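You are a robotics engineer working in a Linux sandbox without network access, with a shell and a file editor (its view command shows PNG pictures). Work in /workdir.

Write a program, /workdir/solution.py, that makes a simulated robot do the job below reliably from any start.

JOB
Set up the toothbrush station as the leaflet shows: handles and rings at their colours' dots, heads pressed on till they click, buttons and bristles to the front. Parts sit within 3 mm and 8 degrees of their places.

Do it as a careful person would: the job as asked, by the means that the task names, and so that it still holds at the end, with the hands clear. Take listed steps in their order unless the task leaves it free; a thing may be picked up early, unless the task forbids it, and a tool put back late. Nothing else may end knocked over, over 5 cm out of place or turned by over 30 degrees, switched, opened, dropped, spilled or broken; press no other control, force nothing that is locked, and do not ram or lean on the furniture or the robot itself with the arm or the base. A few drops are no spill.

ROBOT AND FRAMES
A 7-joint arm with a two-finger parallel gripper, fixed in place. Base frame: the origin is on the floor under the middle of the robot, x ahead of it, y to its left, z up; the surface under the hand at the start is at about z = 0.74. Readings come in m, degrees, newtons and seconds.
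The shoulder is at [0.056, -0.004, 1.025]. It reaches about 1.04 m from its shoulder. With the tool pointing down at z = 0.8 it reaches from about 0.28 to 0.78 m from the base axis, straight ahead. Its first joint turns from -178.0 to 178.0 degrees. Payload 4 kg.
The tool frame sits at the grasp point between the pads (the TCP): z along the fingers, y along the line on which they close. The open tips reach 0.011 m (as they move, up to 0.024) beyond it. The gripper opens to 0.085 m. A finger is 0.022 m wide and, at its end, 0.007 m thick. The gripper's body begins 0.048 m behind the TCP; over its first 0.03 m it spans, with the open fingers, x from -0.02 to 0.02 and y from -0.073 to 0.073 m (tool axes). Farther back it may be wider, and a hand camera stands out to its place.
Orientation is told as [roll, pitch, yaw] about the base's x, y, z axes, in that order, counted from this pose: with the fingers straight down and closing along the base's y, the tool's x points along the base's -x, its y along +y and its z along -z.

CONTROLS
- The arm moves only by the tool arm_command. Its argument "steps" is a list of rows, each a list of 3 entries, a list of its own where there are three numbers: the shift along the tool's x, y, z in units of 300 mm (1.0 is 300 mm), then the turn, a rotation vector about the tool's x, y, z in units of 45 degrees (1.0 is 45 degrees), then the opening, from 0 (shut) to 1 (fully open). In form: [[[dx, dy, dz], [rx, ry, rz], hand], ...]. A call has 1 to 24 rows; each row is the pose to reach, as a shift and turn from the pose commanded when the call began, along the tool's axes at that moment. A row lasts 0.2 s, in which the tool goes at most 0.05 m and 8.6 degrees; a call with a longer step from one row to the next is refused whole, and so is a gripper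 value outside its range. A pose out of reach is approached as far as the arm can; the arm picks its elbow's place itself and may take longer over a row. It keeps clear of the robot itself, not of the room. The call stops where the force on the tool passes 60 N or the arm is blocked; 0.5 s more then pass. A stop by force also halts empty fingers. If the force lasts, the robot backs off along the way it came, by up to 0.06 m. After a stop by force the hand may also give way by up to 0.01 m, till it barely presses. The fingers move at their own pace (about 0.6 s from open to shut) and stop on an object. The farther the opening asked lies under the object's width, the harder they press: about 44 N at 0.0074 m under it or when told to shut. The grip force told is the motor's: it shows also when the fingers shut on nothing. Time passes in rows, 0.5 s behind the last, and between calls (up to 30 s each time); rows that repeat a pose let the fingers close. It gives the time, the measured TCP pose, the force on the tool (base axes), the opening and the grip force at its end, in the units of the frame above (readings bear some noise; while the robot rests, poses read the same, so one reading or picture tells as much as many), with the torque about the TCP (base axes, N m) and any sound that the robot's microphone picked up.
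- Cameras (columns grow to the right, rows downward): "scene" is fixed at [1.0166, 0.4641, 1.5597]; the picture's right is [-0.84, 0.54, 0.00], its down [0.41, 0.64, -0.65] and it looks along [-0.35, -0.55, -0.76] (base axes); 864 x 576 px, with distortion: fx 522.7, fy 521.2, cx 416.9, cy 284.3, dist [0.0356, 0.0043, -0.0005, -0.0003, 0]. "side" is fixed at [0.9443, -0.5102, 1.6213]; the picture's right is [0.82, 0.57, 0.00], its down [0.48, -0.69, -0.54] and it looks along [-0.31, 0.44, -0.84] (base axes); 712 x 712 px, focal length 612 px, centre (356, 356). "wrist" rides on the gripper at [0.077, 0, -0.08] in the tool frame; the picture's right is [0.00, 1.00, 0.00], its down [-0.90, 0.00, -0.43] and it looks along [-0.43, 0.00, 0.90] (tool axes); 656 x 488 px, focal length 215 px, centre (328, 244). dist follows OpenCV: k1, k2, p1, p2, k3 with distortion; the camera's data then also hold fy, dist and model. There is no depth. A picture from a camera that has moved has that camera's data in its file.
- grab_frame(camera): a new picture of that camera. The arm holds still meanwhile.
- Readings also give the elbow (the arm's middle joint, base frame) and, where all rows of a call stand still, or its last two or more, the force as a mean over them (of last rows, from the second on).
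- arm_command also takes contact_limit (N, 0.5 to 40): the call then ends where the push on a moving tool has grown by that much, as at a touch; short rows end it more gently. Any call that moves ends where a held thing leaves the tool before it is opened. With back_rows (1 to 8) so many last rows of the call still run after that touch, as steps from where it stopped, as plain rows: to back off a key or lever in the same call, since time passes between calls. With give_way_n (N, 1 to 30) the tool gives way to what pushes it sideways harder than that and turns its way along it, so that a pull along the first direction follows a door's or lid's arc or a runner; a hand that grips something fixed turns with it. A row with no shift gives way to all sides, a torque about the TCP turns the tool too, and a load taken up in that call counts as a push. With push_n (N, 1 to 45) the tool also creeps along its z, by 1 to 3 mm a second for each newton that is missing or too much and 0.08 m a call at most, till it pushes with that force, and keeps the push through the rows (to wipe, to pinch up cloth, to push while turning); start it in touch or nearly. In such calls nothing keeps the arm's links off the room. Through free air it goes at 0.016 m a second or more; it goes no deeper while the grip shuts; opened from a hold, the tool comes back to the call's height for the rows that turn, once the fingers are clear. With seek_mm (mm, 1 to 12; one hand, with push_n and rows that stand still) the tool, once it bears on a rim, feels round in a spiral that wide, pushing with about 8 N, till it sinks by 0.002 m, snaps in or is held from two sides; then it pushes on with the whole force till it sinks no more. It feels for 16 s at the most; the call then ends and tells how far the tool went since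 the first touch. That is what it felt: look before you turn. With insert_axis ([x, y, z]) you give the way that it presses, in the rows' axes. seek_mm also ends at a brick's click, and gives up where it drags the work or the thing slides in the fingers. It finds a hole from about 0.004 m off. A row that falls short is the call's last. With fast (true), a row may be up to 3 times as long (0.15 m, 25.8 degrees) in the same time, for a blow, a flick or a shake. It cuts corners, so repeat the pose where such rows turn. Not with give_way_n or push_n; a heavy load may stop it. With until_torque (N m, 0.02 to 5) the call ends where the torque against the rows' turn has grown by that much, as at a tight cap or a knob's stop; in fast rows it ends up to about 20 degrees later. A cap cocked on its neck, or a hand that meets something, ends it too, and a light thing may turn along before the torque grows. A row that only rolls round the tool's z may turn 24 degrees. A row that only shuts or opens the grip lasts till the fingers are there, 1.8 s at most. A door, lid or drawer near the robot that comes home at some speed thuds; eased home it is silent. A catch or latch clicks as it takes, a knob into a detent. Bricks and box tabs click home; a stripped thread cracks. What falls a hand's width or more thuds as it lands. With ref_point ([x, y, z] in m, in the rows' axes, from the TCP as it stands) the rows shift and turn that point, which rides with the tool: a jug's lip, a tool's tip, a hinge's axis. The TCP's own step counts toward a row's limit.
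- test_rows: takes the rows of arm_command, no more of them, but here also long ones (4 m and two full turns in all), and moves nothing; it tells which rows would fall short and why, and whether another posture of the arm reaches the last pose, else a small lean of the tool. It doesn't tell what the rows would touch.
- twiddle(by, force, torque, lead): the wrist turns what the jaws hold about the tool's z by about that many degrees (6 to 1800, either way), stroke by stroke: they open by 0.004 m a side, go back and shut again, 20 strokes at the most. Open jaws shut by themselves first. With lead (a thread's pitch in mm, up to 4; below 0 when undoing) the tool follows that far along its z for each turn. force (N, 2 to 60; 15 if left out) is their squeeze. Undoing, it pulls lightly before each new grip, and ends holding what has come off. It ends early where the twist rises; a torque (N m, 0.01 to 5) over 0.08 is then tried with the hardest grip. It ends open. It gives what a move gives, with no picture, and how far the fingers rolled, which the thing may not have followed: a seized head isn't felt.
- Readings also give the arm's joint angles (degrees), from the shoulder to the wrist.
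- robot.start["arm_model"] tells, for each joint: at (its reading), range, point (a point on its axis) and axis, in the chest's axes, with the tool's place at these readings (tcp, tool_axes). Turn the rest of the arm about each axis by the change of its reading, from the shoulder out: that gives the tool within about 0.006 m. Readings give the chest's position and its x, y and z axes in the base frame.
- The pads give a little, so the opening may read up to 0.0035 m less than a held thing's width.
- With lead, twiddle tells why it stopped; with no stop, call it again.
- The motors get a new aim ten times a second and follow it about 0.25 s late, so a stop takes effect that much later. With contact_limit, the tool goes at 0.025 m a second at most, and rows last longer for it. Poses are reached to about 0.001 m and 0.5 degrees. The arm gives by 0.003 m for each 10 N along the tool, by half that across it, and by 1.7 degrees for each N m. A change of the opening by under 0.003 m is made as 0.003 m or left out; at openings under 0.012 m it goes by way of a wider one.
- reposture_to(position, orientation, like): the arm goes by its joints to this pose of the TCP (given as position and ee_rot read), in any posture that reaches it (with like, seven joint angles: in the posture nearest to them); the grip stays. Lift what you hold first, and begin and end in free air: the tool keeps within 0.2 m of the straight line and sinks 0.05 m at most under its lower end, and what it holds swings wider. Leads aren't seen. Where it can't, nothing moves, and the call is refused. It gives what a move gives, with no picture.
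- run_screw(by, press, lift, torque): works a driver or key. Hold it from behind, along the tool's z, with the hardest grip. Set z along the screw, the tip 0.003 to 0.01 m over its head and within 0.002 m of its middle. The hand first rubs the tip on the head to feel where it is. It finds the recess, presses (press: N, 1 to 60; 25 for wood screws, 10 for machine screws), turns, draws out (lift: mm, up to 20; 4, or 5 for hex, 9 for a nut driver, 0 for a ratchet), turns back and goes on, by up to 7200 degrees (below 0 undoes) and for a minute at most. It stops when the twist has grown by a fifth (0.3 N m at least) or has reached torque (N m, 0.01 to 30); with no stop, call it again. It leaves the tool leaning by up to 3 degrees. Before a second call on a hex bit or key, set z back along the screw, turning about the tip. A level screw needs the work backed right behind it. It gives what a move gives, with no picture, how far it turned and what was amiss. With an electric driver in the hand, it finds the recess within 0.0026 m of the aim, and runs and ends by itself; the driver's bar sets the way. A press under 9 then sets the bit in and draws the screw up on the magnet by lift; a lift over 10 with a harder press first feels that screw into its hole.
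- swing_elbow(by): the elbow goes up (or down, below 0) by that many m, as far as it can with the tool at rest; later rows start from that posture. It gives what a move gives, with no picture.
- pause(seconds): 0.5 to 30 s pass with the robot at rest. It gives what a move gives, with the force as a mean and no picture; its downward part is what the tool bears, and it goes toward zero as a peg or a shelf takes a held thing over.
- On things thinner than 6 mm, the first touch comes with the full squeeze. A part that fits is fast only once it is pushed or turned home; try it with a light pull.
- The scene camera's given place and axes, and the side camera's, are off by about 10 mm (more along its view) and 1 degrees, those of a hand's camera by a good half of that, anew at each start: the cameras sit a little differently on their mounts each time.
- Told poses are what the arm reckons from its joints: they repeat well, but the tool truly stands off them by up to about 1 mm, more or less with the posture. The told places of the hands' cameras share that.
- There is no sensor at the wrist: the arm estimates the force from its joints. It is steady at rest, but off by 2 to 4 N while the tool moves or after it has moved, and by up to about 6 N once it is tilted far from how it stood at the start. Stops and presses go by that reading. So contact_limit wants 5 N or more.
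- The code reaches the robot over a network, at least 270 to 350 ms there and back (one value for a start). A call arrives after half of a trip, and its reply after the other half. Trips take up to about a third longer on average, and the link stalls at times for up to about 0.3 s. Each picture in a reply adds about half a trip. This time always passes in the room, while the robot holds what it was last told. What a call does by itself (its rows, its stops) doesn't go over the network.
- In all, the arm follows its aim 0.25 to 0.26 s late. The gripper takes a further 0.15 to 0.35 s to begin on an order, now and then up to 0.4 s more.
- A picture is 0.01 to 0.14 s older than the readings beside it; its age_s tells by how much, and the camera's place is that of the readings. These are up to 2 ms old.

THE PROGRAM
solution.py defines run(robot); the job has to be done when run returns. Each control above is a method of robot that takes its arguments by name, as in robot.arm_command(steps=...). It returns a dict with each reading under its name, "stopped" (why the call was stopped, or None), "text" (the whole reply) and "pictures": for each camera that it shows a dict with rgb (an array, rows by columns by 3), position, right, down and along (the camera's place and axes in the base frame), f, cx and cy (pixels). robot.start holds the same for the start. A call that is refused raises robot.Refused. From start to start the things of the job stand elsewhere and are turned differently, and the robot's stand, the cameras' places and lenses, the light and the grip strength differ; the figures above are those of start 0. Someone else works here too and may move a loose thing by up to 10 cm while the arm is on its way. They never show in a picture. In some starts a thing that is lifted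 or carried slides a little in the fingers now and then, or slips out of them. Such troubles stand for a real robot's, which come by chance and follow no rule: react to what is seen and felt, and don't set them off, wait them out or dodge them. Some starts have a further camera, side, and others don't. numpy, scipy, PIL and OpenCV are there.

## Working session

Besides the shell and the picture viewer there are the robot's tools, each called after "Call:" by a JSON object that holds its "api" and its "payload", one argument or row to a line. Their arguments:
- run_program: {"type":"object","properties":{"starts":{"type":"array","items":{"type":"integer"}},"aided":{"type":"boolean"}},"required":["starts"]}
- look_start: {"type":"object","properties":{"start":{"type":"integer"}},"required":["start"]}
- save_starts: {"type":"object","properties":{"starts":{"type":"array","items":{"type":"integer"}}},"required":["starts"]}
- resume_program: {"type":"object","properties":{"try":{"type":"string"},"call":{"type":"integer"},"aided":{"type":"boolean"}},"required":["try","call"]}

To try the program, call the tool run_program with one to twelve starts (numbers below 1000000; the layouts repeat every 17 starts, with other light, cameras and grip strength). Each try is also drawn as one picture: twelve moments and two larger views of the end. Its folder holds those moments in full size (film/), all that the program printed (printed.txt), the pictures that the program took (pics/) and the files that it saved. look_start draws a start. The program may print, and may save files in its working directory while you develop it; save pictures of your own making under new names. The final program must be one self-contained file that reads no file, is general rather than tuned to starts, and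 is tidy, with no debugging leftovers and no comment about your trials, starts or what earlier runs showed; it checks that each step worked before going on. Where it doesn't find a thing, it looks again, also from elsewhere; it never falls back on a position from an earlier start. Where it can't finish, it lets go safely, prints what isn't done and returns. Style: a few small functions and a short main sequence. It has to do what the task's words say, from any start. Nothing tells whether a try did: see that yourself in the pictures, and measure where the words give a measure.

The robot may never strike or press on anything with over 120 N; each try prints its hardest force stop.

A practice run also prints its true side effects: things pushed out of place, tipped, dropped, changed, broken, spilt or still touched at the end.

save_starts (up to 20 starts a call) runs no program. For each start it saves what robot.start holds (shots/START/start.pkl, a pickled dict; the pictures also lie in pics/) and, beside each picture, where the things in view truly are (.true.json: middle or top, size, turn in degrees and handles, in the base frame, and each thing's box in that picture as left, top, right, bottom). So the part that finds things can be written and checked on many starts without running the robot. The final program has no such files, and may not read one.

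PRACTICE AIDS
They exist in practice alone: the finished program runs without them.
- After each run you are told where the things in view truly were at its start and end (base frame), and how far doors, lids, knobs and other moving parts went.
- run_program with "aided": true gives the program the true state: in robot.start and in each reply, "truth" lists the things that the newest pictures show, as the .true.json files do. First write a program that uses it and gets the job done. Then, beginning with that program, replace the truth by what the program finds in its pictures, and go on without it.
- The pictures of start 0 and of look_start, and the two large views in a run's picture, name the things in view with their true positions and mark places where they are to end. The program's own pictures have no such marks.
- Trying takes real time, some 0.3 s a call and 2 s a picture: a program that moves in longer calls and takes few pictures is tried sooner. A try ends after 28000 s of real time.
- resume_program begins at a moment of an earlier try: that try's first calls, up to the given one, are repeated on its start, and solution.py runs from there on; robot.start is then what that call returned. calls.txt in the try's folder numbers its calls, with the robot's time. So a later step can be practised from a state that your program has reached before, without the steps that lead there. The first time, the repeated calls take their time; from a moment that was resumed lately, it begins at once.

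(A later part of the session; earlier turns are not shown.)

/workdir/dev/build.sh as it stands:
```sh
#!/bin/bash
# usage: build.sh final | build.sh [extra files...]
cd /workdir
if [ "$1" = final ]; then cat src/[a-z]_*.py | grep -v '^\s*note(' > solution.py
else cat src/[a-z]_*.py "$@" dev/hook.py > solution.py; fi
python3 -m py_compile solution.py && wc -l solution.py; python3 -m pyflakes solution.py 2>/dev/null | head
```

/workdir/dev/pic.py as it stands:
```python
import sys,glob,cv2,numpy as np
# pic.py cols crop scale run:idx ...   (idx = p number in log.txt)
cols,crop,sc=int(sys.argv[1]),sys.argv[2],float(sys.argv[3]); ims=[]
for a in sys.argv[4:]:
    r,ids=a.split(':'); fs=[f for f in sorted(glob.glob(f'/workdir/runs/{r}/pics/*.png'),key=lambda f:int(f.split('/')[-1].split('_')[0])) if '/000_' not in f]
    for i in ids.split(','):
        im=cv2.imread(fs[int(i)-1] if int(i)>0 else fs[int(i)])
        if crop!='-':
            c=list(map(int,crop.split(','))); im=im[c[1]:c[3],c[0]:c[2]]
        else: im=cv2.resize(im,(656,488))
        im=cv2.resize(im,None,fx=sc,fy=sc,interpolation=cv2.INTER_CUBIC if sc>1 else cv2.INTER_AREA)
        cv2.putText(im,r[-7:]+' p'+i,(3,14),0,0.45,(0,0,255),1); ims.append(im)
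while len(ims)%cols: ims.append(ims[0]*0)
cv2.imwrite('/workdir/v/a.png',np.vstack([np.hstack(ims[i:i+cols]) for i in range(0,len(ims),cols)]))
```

Call:
{"api": "run_program", "payload": {
  "starts": [624,787,793,701,716,754,753]
}}

```text
start 624: the program ran to its end; ended at 1464 s after 886 calls; force stops 0; side effects: none; picture: runs/052_start624/film.png
truly, at the start (base frame, m): drip cup middle [0.233, -0.65, 0.766], turned 30.0 degrees; teal brush handle middle [0.267, -0.525, 0.829], turned 45.0 degrees; teal marker ring middle [0.727, -0.27, 0.752], turned 45.0 degrees; drip cup middle [0.318, -0.701, 0.766], turned -133.0 degrees; pink brush handle middle [0.176, -0.616, 0.829], turned 45.0 degrees; pink marker ring middle [0.817, -0.179, 0.752], turned 45.0 degrees; drip cup middle [0.384, -0.628, 0.766], turned 147.0 degrees; blue brush handle middle [0.312, -0.48, 0.829], turned 45.0 degrees; blue marker ring middle [0.661, -0.309, 0.752], turned -104.0 degrees; drip cup middle [0.432, -0.599, 0.766], turned -49.0 degrees; yellow brush handle middle [0.222, -0.571, 0.829], turned 45.0 degrees; yellow marker ring middle [0.755, -0.229, 0.752], turned 149.0 degrees; mint toothpaste tube middle [0.638, -0.14, 0.811], turned -50.0 degrees; sand timer middle [0.722, -0.112, 0.79], turned -152.0 degrees; brush head middle [0.627, -0.26, 0.784], turned 45.0 degrees; brush head middle [0.672, -0.215, 0.784], turned 45.0 degrees
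truly, at the end (base frame, m): drip cup middle [0.409, -0.429, 0.764], turned 45.0 degrees; teal brush handle middle [0.409, -0.429, 0.831], turned 45.0 degrees; teal marker ring middle [0.409, -0.429, 0.889], turned 16.0 degrees; drip cup middle [0.528, -0.31, 0.764], turned -74.0 degrees; pink brush handle middle [0.448, -0.388, 0.831], turned 45.0 degrees; pink marker ring middle [0.448, -0.388, 0.889], turned 16.0 degrees; drip cup middle [0.448, -0.389, 0.764], turned -108.0 degrees; blue brush handle middle [0.488, -0.349, 0.831], turned 49.0 degrees; blue marker ring middle [0.488, -0.349, 0.889], turned -114.0 degrees; drip cup middle [0.488, -0.35, 0.764], turned 2.0 degrees; yellow brush handle middle [0.527, -0.31, 0.831], turned 46.0 degrees; yellow marker ring middle [0.527, -0.31, 0.889], turned 118.0 degrees; mint toothpaste tube middle [0.473, -0.452, 0.809], turned -135.0 degrees; sand timer middle [0.551, -0.373, 0.788], turned 168.0 degrees; brush head middle [0.411, -0.43, 0.93], turned 45.0 degrees; brush head middle [0.449, -0.39, 0.93], turned 45.0 degrees
Setback with the teal handle: it does not go in.
The toothbrush station is set up.

start 787: the program ran to its end; ended at 884 s after 531 calls; force stops 0; side effects: none; picture: runs/052_start787/film.png
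truly, at the start (base frame, m): drip cup middle [0.69, -0.428, 0.766], turned -9.0 degrees; teal brush handle middle [0.51, -0.333, 0.829], turned 90.0 degrees; teal marker ring middle [0.655, 0.173, 0.752], turned 90.0 degrees; drip cup middle [0.664, -0.326, 0.766], turned -38.0 degrees; pink brush handle middle [0.51, -0.461, 0.829], turned 90.0 degrees; pink marker ring middle [0.655, 0.301, 0.752], turned 90.0 degrees; drip cup middle [0.59, -0.341, 0.766], turned -169.0 degrees; blue brush handle middle [0.51, -0.269, 0.829], turned 90.0 degrees; blue marker ring middle [0.655, 0.109, 0.752], turned 90.0 degrees; drip cup middle [0.678, -0.26, 0.766], turned -133.0 degrees; yellow brush handle middle [0.51, -0.397, 0.829], turned 90.0 degrees; yellow marker ring middle [0.635, 0.223, 0.752], turned -95.0 degrees; mint toothpaste tube middle [0.53, 0.313, 0.811], turned -137.0 degrees; sand timer middle [0.489, 0.188, 0.79], turned -53.0 degrees; brush head middle [0.577, 0.109, 0.784], turned 90.0 degrees; brush head middle [0.577, 0.173, 0.784], turned 90.0 degrees
truly, at the end (base frame, m): drip cup middle [0.543, 0.004, 0.764], turned 60.0 degrees; teal brush handle middle [0.542, -0.164, 0.831], turned 90.0 degrees; teal marker ring middle [0.542, -0.164, 0.889], turned 50.0 degrees; drip cup middle [0.544, -0.052, 0.764], turned -48.0 degrees; pink brush handle middle [0.543, -0.108, 0.831], turned 90.0 degrees; pink marker ring middle [0.543, -0.108, 0.889], turned 52.0 degrees; drip cup middle [0.543, -0.164, 0.764], turned -158.0 degrees; blue brush handle middle [0.543, -0.052, 0.831], turned 90.0 degrees; blue marker ring middle [0.543, -0.052, 0.889], turned 67.0 degrees; drip cup middle [0.543, -0.108, 0.764], turned -152.0 degrees; yellow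 brush handle middle [0.544, 0.004, 0.831], turned 90.0 degrees; yellow marker ring middle [0.544, 0.004, 0.889], turned -113.0 degrees; mint toothpaste tube middle [0.605, -0.136, 0.809], turned 90.0 degrees; sand timer middle [0.604, -0.023, 0.788], turned -74.0 degrees; brush head middle [0.544, -0.164, 0.93], turned 90.0 degrees; brush head middle [0.546, -0.108, 0.93], turned 89.0 degrees
The toothbrush station is set up.

start 793: the program ran to its end; ended at 63 s after 34 calls; force stops 0; side effects: none; picture: runs/052_start793/film.png
truly, at the start (base frame, m): drip cup middle [0.596, -0.259, 0.766], turned -95.0 degrees; teal brush handle middle [0.547, -0.322, 0.829], turned 90.0 degrees; teal marker ring middle [0.657, 0.179, 0.752], turned 165.0 degrees; drip cup middle [0.671, -0.387, 0.766], turned 90.0 degrees; pink brush handle middle [0.546, -0.45, 0.829], turned 90.0 degrees; pink marker ring middle [0.661, 0.289, 0.752], turned 89.0 degrees; drip cup middle [0.604, -0.422, 0.766], turned 6.0 degrees; blue brush handle middle [0.547, -0.258, 0.829], turned 90.0 degrees; blue marker ring middle [0.659, 0.097, 0.752], turned 89.0 degrees; drip cup middle [0.619, -0.369, 0.766], turned 170.0 degrees; yellow brush handle middle [0.546, -0.386, 0.829], turned 90.0 degrees; yellow marker ring middle [0.661, 0.225, 0.752], turned 89.0 degrees; mint toothpaste tube middle [0.521, 0.167, 0.811], turned 84.0 degrees; sand timer middle [0.524, 0.22, 0.79], turned 139.0 degrees; brush head middle [0.582, 0.097, 0.784], turned 89.0 degrees; brush head middle [0.582, 0.161, 0.784], turned 89.0 degrees
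truly, at the end (base frame, m): drip cup middle [0.596, -0.259, 0.766], turned -95.0 degrees; teal brush handle middle [0.547, -0.322, 0.829], turned 90.0 degrees; teal marker ring middle [0.657, 0.179, 0.752], turned 165.0 degrees; drip cup middle [0.671, -0.387, 0.766], turned 90.0 degrees; pink brush handle middle [0.546, -0.45, 0.829], turned 90.0 degrees; pink marker ring middle [0.661, 0.289, 0.752], turned 89.0 degrees; drip cup middle [0.604, -0.422, 0.766], turned 6.0 degrees; blue brush handle middle [0.547, -0.258, 0.829], turned 90.0 degrees; blue marker ring middle [0.659, 0.097, 0.752], turned 89.0 degrees; drip cup middle [0.619, -0.369, 0.766], turned 170.0 degrees; yellow brush handle middle [0.546, -0.386, 0.829], turned 90.0 degrees; yellow marker ring middle [0.661, 0.225, 0.752], turned 89.0 degrees; mint toothpaste tube middle [0.521, 0.167, 0.811], turned 84.0 degrees; sand timer middle [0.524, 0.22, 0.79], turned 139.0 degrees; brush head middle [0.582, 0.097, 0.784], turned 89.0 degrees; brush head middle [0.582, 0.161, 0.784], turned 89.0 degrees
Stopping, as the base is not found. Not in place: all parts.

start 701: the program ran to its end; ended at 1005 s after 597 calls; force stops 0; side effects: none; picture: runs/052_start701/film.png
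truly, at the start (base frame, m): drip cup middle [0.642, -0.31, 0.766], turned 91.0 degrees; teal brush handle middle [0.514, -0.185, 0.829], turned 91.0 degrees; teal marker ring middle [0.655, 0.323, 0.752], turned 90.0 degrees; drip cup middle [0.576, -0.298, 0.766], turned 109.0 degrees; pink brush handle middle [0.517, -0.313, 0.829], turned 91.0 degrees; pink marker ring middle [0.655, 0.451, 0.752], turned 90.0 degrees; drip cup middle [0.639, -0.182, 0.766], turned 91.0 degrees; blue brush handle middle [0.513, -0.121, 0.829], turned 91.0 degrees; blue marker ring middle [0.655, 0.259, 0.752], turned 90.0 degrees; drip cup middle [0.571, -0.118, 0.766], turned 121.0 degrees; yellow brush handle middle [0.516, -0.249, 0.829], turned 91.0 degrees; yellow marker ring middle [0.655, 0.387, 0.752], turned 90.0 degrees; mint toothpaste tube middle [0.53, 0.307, 0.811], turned -39.0 degrees; sand timer middle [0.47, 0.324, 0.79], turned 108.0 degrees; brush head middle [0.577, 0.259, 0.784], turned 90.0 degrees; brush head middle [0.577, 0.323, 0.784], turned 90.0 degrees
truly, at the end (base frame, m): drip cup middle [0.543, 0.042, 0.764], turned 161.0 degrees; teal brush handle middle [0.543, -0.013, 0.831], turned 91.0 degrees; teal marker ring middle [0.543, -0.013, 0.889], turned 62.0 degrees; drip cup middle [0.544, -0.014, 0.764], turned 139.0 degrees; pink brush handle middle [0.542, 0.042, 0.831], turned 91.0 degrees; pink marker ring middle [0.542, 0.042, 0.889], turned 49.0 degrees; drip cup middle [0.543, 0.098, 0.764], turned 152.0 degrees; blue brush handle middle [0.542, 0.099, 0.831], turned 91.0 degrees; blue marker ring middle [0.542, 0.098, 0.889], turned 81.0 degrees; drip cup middle [0.543, 0.155, 0.764], turned -158.0 degrees; yellow brush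 handle middle [0.542, 0.155, 0.831], turned 91.0 degrees; yellow marker ring middle [0.541, 0.155, 0.889], turned 80.0 degrees; mint toothpaste tube middle [0.604, 0.013, 0.809], turned 89.0 degrees; sand timer middle [0.603, 0.126, 0.788], turned 68.0 degrees; brush head middle [0.545, -0.013, 0.93], turned 91.0 degrees; brush head middle [0.544, 0.042, 0.93], turned 89.0 degrees
The toothbrush station is set up.

start 716: the program ran to its end; ended at 888 s after 540 calls; force stops 0; side effects: none; picture: runs/052_start716/film.png
truly, at the start (base frame, m): drip cup middle [0.64, -0.362, 0.766], turned -41.0 degrees; teal brush handle middle [0.564, -0.273, 0.829], turned 91.0 degrees; teal marker ring middle [0.716, 0.24, 0.752], turned 110.0 degrees; drip cup middle [0.618, -0.296, 0.766], turned 98.0 degrees; pink brush handle middle [0.566, -0.401, 0.829], turned 91.0 degrees; pink marker ring middle [0.705, 0.351, 0.752], turned 90.0 degrees; drip cup middle [0.622, -0.221, 0.766], turned -29.0 degrees; blue brush handle middle [0.562, -0.209, 0.829], turned 91.0 degrees; blue marker ring middle [0.705, 0.159, 0.752], turned 90.0 degrees; drip cup middle [0.726, -0.207, 0.766], turned -139.0 degrees; yellow brush handle middle [0.565, -0.337, 0.829], turned 91.0 degrees; yellow marker ring middle [0.705, 0.287, 0.752], turned 90.0 degrees; mint toothpaste tube middle [0.585, 0.252, 0.811], turned -92.0 degrees; sand timer middle [0.571, 0.324, 0.79], turned -149.0 degrees; brush head middle [0.627, 0.159, 0.784], turned 90.0 degrees; brush head middle [0.627, 0.223, 0.784], turned 90.0 degrees
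truly, at the end (base frame, m): drip cup middle [0.593, -0.002, 0.764], turned 30.0 degrees; teal brush handle middle [0.592, -0.113, 0.831], turned 90.0 degrees; teal marker ring middle [0.592, -0.112, 0.889], turned 64.0 degrees; drip cup middle [0.592, 0.053, 0.764], turned 119.0 degrees; pink brush handle middle [0.593, -0.057, 0.831], turned 89.0 degrees; pink marker ring middle [0.592, -0.057, 0.889], turned 51.0 degrees; drip cup middle [0.592, -0.113, 0.764], turned -70.0 degrees; blue brush handle middle [0.592, -0.002, 0.831], turned 91.0 degrees; blue marker ring middle [0.592, -0.002, 0.889], turned 78.0 degrees; drip cup middle [0.593, -0.057, 0.764], turned -159.0 degrees; yellow brush handle middle [0.592, 0.053, 0.831], turned 91.0 degrees; yellow marker ring middle [0.592, 0.053, 0.889], turned 80.0 degrees; mint toothpaste tube middle [0.654, -0.086, 0.809], turned 90.0 degrees; sand timer middle [0.654, 0.026, 0.788], turned 171.0 degrees; brush head middle [0.594, -0.113, 0.93], turned 90.0 degrees; brush head middle [0.595, -0.057, 0.93], turned 89.0 degrees
The toothbrush station is set up.

start 754: the program ran to its end; ended at 909 s after 530 calls; force stops 0; side effects: none; picture: runs/052_start754/film.png
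truly, at the start (base frame, m): drip cup middle [0.647, -0.458, 0.766], turned 69.0 degrees; teal brush handle middle [0.56, -0.333, 0.829], turned 90.0 degrees; teal marker ring middle [0.705, 0.173, 0.752], turned 90.0 degrees; drip cup middle [0.638, -0.263, 0.766], turned -70.0 degrees; pink brush handle middle [0.56, -0.461, 0.829], turned 90.0 degrees; pink marker ring middle [0.705, 0.301, 0.752], turned 90.0 degrees; drip cup middle [0.657, -0.332, 0.766], turned 41.0 degrees; blue brush handle middle [0.56, -0.269, 0.829], turned 90.0 degrees; blue marker ring middle [0.705, 0.109, 0.752], turned 90.0 degrees; drip cup middle [0.722, -0.265, 0.766], turned 49.0 degrees; yellow brush handle middle [0.56, -0.397, 0.829], turned 90.0 degrees; yellow marker ring middle [0.705, 0.237, 0.752], turned 90.0 degrees; mint toothpaste tube middle [0.549, 0.196, 0.811], turned -154.0 degrees; sand timer middle [0.536, 0.104, 0.79], turned -117.0 degrees; brush head middle [0.627, 0.109, 0.784], turned 90.0 degrees; brush head middle [0.627, 0.173, 0.784], turned 90.0 degrees
truly, at the end (base frame, m): drip cup middle [0.592, 0.005, 0.764], turned 149.0 degrees; teal brush handle middle [0.594, -0.164, 0.831], turned 89.0 degrees; teal marker ring middle [0.594, -0.165, 0.889], turned 41.0 degrees; drip cup middle [0.593, -0.164, 0.764], turned -71.0 degrees; pink brush handle middle [0.592, -0.108, 0.831], turned 90.0 degrees; pink marker ring middle [0.592, -0.109, 0.889], turned 60.0 degrees; drip cup middle [0.593, -0.109, 0.764], turned 31.0 degrees; blue brush handle middle [0.593, -0.052, 0.831], turned 90.0 degrees; blue marker ring middle [0.593, -0.052, 0.889], turned 69.0 degrees; drip cup middle [0.593, -0.052, 0.764], turned 29.0 degrees; yellow brush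 handle middle [0.591, 0.005, 0.831], turned 90.0 degrees; yellow marker ring middle [0.591, 0.005, 0.889], turned 71.0 degrees; mint toothpaste tube middle [0.655, -0.136, 0.809], turned 89.0 degrees; sand timer middle [0.654, -0.025, 0.788], turned -127.0 degrees; brush head middle [0.596, -0.165, 0.93], turned 90.0 degrees; brush head middle [0.595, -0.108, 0.93], turned 90.0 degrees
The toothbrush station is set up.

start 753: the program ran to its end; ended at 837 s after 510 calls; force stops 0; side effects: none; picture: runs/052_start753/film.png
truly, at the start (base frame, m): drip cup middle [0.69, -0.428, 0.766], turned -9.0 degrees; teal brush handle middle [0.51, -0.333, 0.829], turned 90.0 degrees; teal marker ring middle [0.655, 0.173, 0.752], turned 90.0 degrees; drip cup middle [0.664, -0.326, 0.766], turned -38.0 degrees; pink brush handle middle [0.51, -0.461, 0.829], turned 90.0 degrees; pink marker ring middle [0.655, 0.301, 0.752], turned 90.0 degrees; drip cup middle [0.59, -0.341, 0.766], turned -169.0 degrees; blue brush handle middle [0.51, -0.269, 0.829], turned 90.0 degrees; blue marker ring middle [0.655, 0.109, 0.752], turned 90.0 degrees; drip cup middle [0.678, -0.26, 0.766], turned -133.0 degrees; yellow brush handle middle [0.51, -0.397, 0.829], turned 90.0 degrees; yellow marker ring middle [0.635, 0.223, 0.752], turned -95.0 degrees; mint toothpaste tube middle [0.53, 0.313, 0.811], turned -137.0 degrees; sand timer middle [0.489, 0.188, 0.79], turned -53.0 degrees; brush head middle [0.577, 0.109, 0.784], turned 90.0 degrees; brush head middle [0.577, 0.173, 0.784], turned 90.0 degrees
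truly, at the end (base frame, m): drip cup middle [0.542, 0.004, 0.764], turned 62.0 degrees; teal brush handle middle [0.543, -0.163, 0.831], turned 90.0 degrees; teal marker ring middle [0.543, -0.163, 0.889], turned 51.0 degrees; drip cup middle [0.542, -0.052, 0.764], turned -48.0 degrees; pink brush handle middle [0.542, -0.108, 0.831], turned 89.0 degrees; pink marker ring middle [0.541, -0.108, 0.889], turned 50.0 degrees; drip cup middle [0.542, -0.164, 0.764], turned -158.0 degrees; blue brush handle middle [0.543, -0.052, 0.831], turned 90.0 degrees; blue marker ring middle [0.543, -0.052, 0.889], turned 69.0 degrees; drip cup middle [0.542, -0.108, 0.764], turned -153.0 degrees; yellow brush handle middle [0.541, 0.004, 0.831], turned 91.0 degrees; yellow marker ring middle [0.541, 0.004, 0.889], turned -113.0 degrees; mint toothpaste tube middle [0.604, -0.136, 0.809], turned 89.0 degrees; sand timer middle [0.604, -0.024, 0.788], turned -74.0 degrees; brush head middle [0.545, -0.163, 0.93], turned 89.0 degrees; brush head middle [0.544, -0.108, 0.93], turned 89.0 degrees
The toothbrush station is set up.
```

```bash
cd /workdir; cat runs/052_start793/log.txt | cut -c1-220; python3 dev/rep.py 052 2>&1 | cut -c1-200 | head -70; python3 dev/pic.py 3 - 0.8 052_start793:1,2,3,5,7,9
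```

```text
c1 p0 find_base 0.98
c5 p1 find_base 0.37
c5 p1 TROUBLE base not seen
c6 p1 find_base 1.00
c11 p2 find_base 0.35
c11 p2 TROUBLE base not seen
c14 p3 find_base 0.21
c14 p3 TROUBLE base not seen
c17 p4 find_base 0.88
c21 p5 find_base 0.33
c21 p5 TROUBLE base not seen
c24 p6 find_base 0.43
c24 p6 TROUBLE base not seen
c27 p7 find_base 0.69
c27 p7 TROUBLE base not seen
c30 p8 find_base 0.42
c30 p8 TROUBLE base not seen
== 052_start624 18 checks; press 20:966.1s 20:965.6s 20:966.4s 20:966.7s
   c97 p27 cup held [-0.3, 1.3, 5.2] [-1.0, -0.1, -0.1] 0.91
   cup pushes 0,0:3.4 0,0:3.3 0,0:3.6 0,0:3.6 1.3,0:3.5 1.3,0:3.5 -1.3,0:3.7 -1.3,0:3.7 0,1.3:3.6 0,1.3:3.6 0,-1.3:3.4 0,-1.3:3.4 2.8,0:21.4 2.8,0:21.4 -2.8,0:21.4 -2.8,0:21.2 0,0:3.6
   c248 p43 teal handle held [-8.1, 0.1, -1.1] [0.3, 3.3, -0.1] 0.38
   c252 p45 teal handle held [-7.7, 0.1, -1.0] [0.3, 2.8, 0.1] 0.36
   c256 p47 teal handle held [-7.8, -0.0, -0.1] [-0.0, 3.0, -0.4] 0.37
   c265 p49 teal handle held [-10.5, -0.2, -2.5] [-0.1, 5.1, -0.7] 0.4
   c269 p51 teal handle held [-9.9, -0.3, -2.7] [-0.1, 4.9, -0.6] 0.41
   c273 p53 teal handle held [-0.5, 1.3, -1.5] [0.6, -0.4, 0.1] 0.35
   c326 p55 teal handle held [-8.9, -1.1, -3.0] [-0.9, 5.9, -0.6] 0.39
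   c331 p57 teal handle held [-6.3, -0.9, -3.2] [-0.3, 3.4, 0.8] 0.41
   c336 p59 teal handle held [-7.2, -1.2, -5.9] [-1.1, 5.0, -0.3] 0.41
   c349 p61 teal handle held [-0.6, 0.0, -0.2] [-0.2, 0.2, -0.1] 0.35
   c354 p63 teal handle held [-0.4, 0.3, 0.9] [0.2, 0.2, 0.1] 0.36
   c358 p65 teal handle held [-6.0, -1.1, 0.6] [-0.3, 2.3, 0.1] 0.36
   c410 p65 TROUBLE teal handle it does not go in
   teal handle pushes 0,0:25.4 0,0:25.4 0,0:25.7 0,0:25.4 1.3,0:25.3 1.3,0:25.3 -1.3,0:25.9 -1.3,0:25.9 0,1.3:25.7 0,1.3:25.7 0,-1.3:25.8 0,-1.3:25.6 2.8,0:25.4 2.8,0:25.4 -2.8,0:26.0 -2.8,0:25.9 0,0:
   c874 p131 tube held [-1.1, 2.8, -0.5] [1.4, 0.6, 0.0] 0.82
== 052_start701 18 checks; press 20:965.7s 20:965.5s 20:965.4s 20:966.4s
   c505 p87 timer held [3.7, 3.3, 0.5] [2.4, -2.9, -0.1] 0.68
   c560 p91 timer held [-7.5, -6.4, 0.6] [-5.0, 6.1, -0.0] 0.7
   timer pushes 0,0:21.4 0,0:21.4 0,0:21.3 0,0:21.3 1.3,0:21.1 1.3,0:21.0 -1.3,0:21.1 -1.3,0:21.0 0,1.3:20.9 0,1.3:20.8 0,-1.3:20.7 0,-1.3:20.7 2.8,0:20.8 2.8,0:20.8 -2.8,0:21.1 -2.8,0:21.1 0,0:-0.1
   c587 p95 tube held [-4.7, 2.1, 0.2] [0.9, 2.2, 0.0] 0.83
== 052_start716 18 checks; press 20:965.1s 20:964.9s 20:965.1s 20:965.2s
   c528 p91 tube held [-1.6, 3.6, -1.4] [1.5, 0.3, 0.0] 0.86
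== 052_start753 18 checks; press 20:961.1s 20:956.1s 20:956.0s 20:960.4s
   c498 p91 tube held [-3.9, 2.5, -0.4] [0.9, 1.7, 0.0] 0.88
== 052_start754 18 checks; press 20:966.3s 20:965.6s 20:965.3s 20:966.5s
== 052_start787 18 checks; press 20:953.6s 20:956.7s 20:952.9s 20:951.8s
   c519 p91 tube held [-3.0, 2.2, -0.7] [1.0, 1.5, 0.0] 0.9
== 052_start793 0 checks; press 
   c5 p1 TROUBLE base not seen
   c11 p2 TROUBLE base not seen
   c14 p3 TROUBLE base not seen
   c21 p5 TROUBLE base not seen
   c24 p6 TROUBLE base not seen
   c27 p7 TROUBLE base not seen
   c30 p8 TROUBLE base not seenTraceback (most recent call last):
  File "/workdir/dev/pic.py", line 7, in <module>
    im=cv2.imread(fs[int(i)-1] if int(i)>0 else fs[int(i)])
                  ~~^^^^^^^^^^
IndexError: list index out of range
```

View /workdir/v/a.png

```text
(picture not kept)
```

```bash
cd /workdir; python3 dev/pic.py 3 - 0.8 052_start793:1,2,4,5,7,8 052_start624:42,43,65; grep -n "p4[0-3] \|p6[5-9] \|p7[6-9] " runs/052_start624/log.txt | grep -v push | cut -c1-250 | head -40
```

```text
74:c226 p40   check [-1.4 -0.4 0.0 0.0 0.0 0.0] 0.82
75:c226 p40 plan teal handle 0.45 [266.1 -525.1 872.3 0.0 0.0 -45.2] [409.3 -429.1 874.3 0.0 0.0 -44.9]
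76:c229 p41 take teal handle [0.2 0.0 0.0 0.0 0.0 -0.3] 0.87
77:c241 p41   gripped 26.40 35.60 [0.3 0.0 -0.4 -0.5 -0.0 0.2]
78:c248 p43   held [-8.1 0.1 -1.1] [0.3 3.3 -0.1] 0.38 22.40 [-0.2 0.0 -123.8 0.5 0.0 359.8]
110:c358 p65   held [-6.0 -1.1 0.6] [-0.3 2.3 0.1] 0.36 22.40 [-0.2 0.0 -123.8 0.5 0.0 359.8]
111:c358 p65   seat [-0.7 0.2] 0.74
126:c410 p65 TROUBLE teal handle it does not go in
135:c503 p76 survey 
152:c503 p76 plan teal handle 0.71 [265.2 -523.9 872.3 0.0 0.0 -19.1] [409.3 -429.1 874.3 0.0 0.0 -51.9]
153:c506 p77 take teal handle [0.2 0.4 0.0 0.0 0.0 0.7] 0.95
154:c516 p77   gripped 25.30 35.90 [0.4 0.2 0.7 -0.1 0.1 -0.1]
155:c524 p79   held [-0.2 -0.7 0.1] [-1.0 -0.1 1.5] 0.93 25.30 [-0.1 -0.0 -124.9 0.1 -0.1 7.1]
156:c524 p79   seat [-0.6 0.5] 0.77
```

View /workdir/v/a.png

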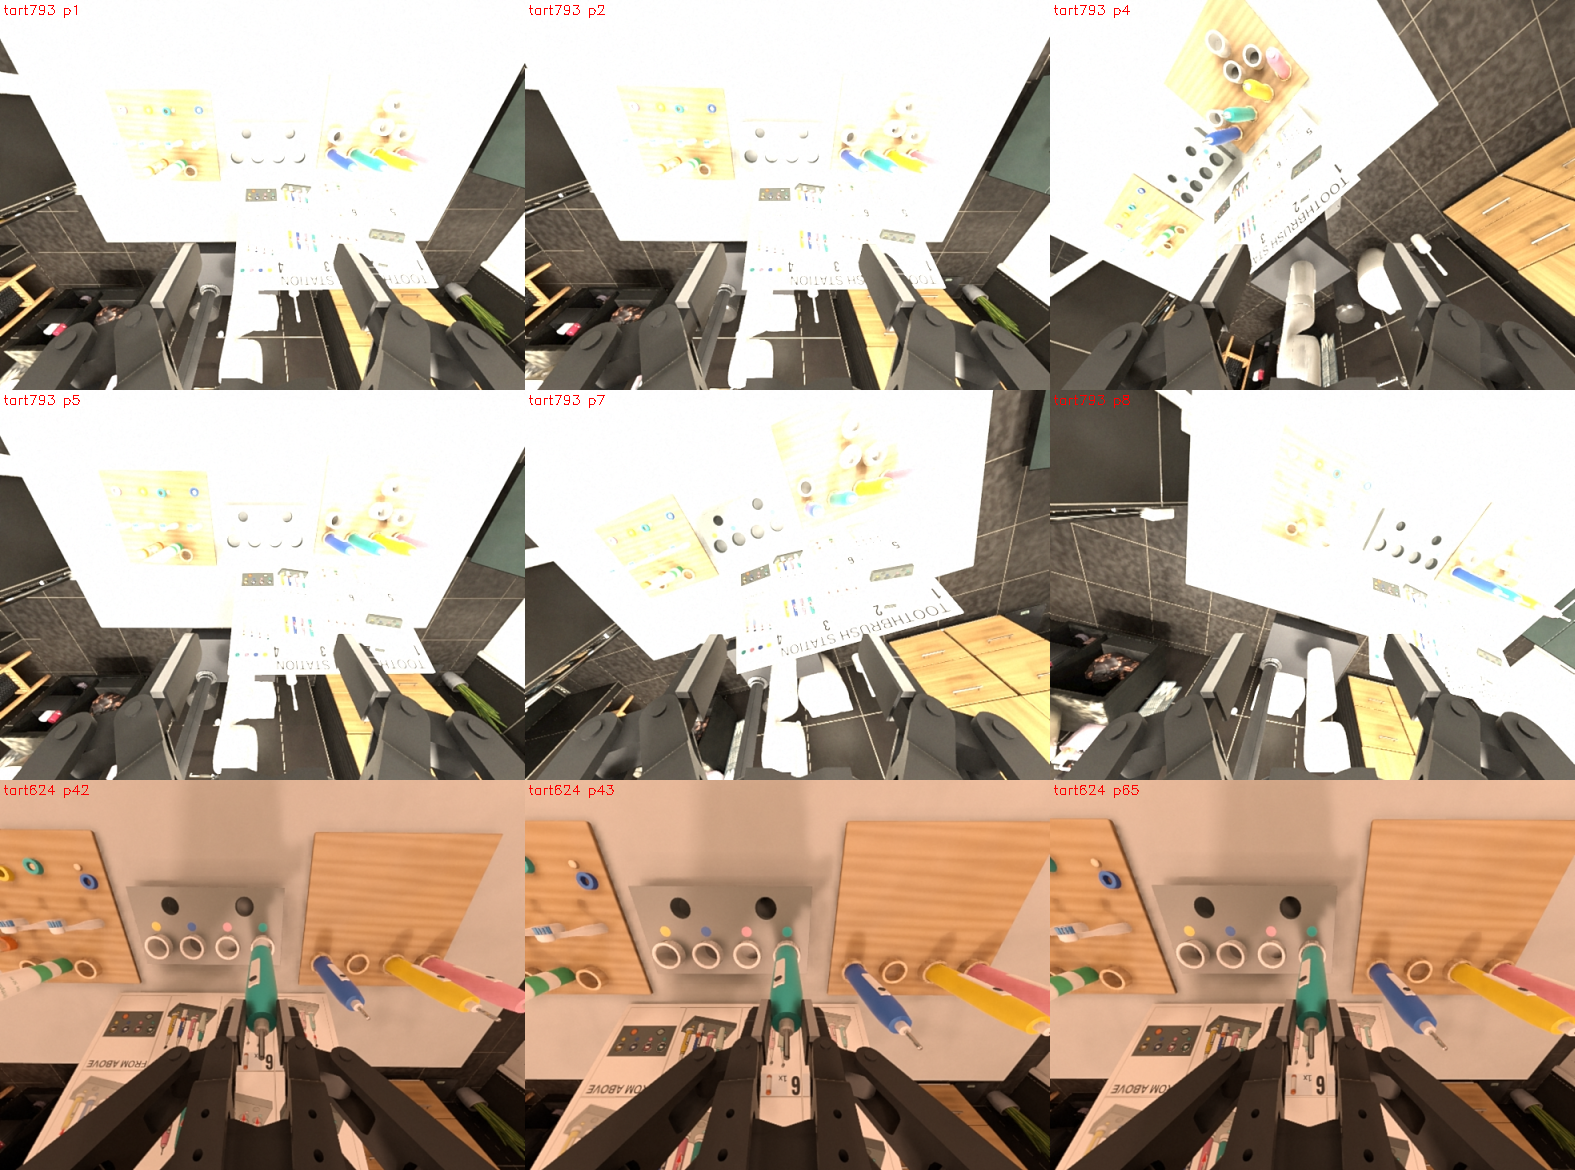

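```bash
cd /workdir; dev/build.sh final; python3 dev/lint.py 2>&1 | tail; cp solution.py solution_053.py; rm -rf src_053; cp -r src src_053; diff solution_046.py solution.py
```

```text
1540 solution.py
long fit_edges 30
undefined []
161 functions
578c578,581
<     """The picture scaled so that its light grey surfaces come out neutral and equally bright; glare stays white."""
---
>     """The picture scaled so that its light grey surfaces come out neutral and equally bright; glare stays white.
> 
>     The dark hand along the picture's lower edge gives a first idea of the colour cast, by which grey is told.
>     """
581,582c584,586
<     high = pixels.max(1)
<     grey = pixels[(high > 0.6 * np.percentile(high, 95)) & (high - pixels.min(1) < 0.24 * high)]
---
>     rough = pixels / np.sqrt(np.percentile(pixels[-len(pixels) // 5:], 40, 0) + 0.002)
>     high = rough.max(1)
>     grey = pixels[(high > 0.6 * np.percentile(high, 95)) & (high - rough.min(1) < 0.24 * high)]
```

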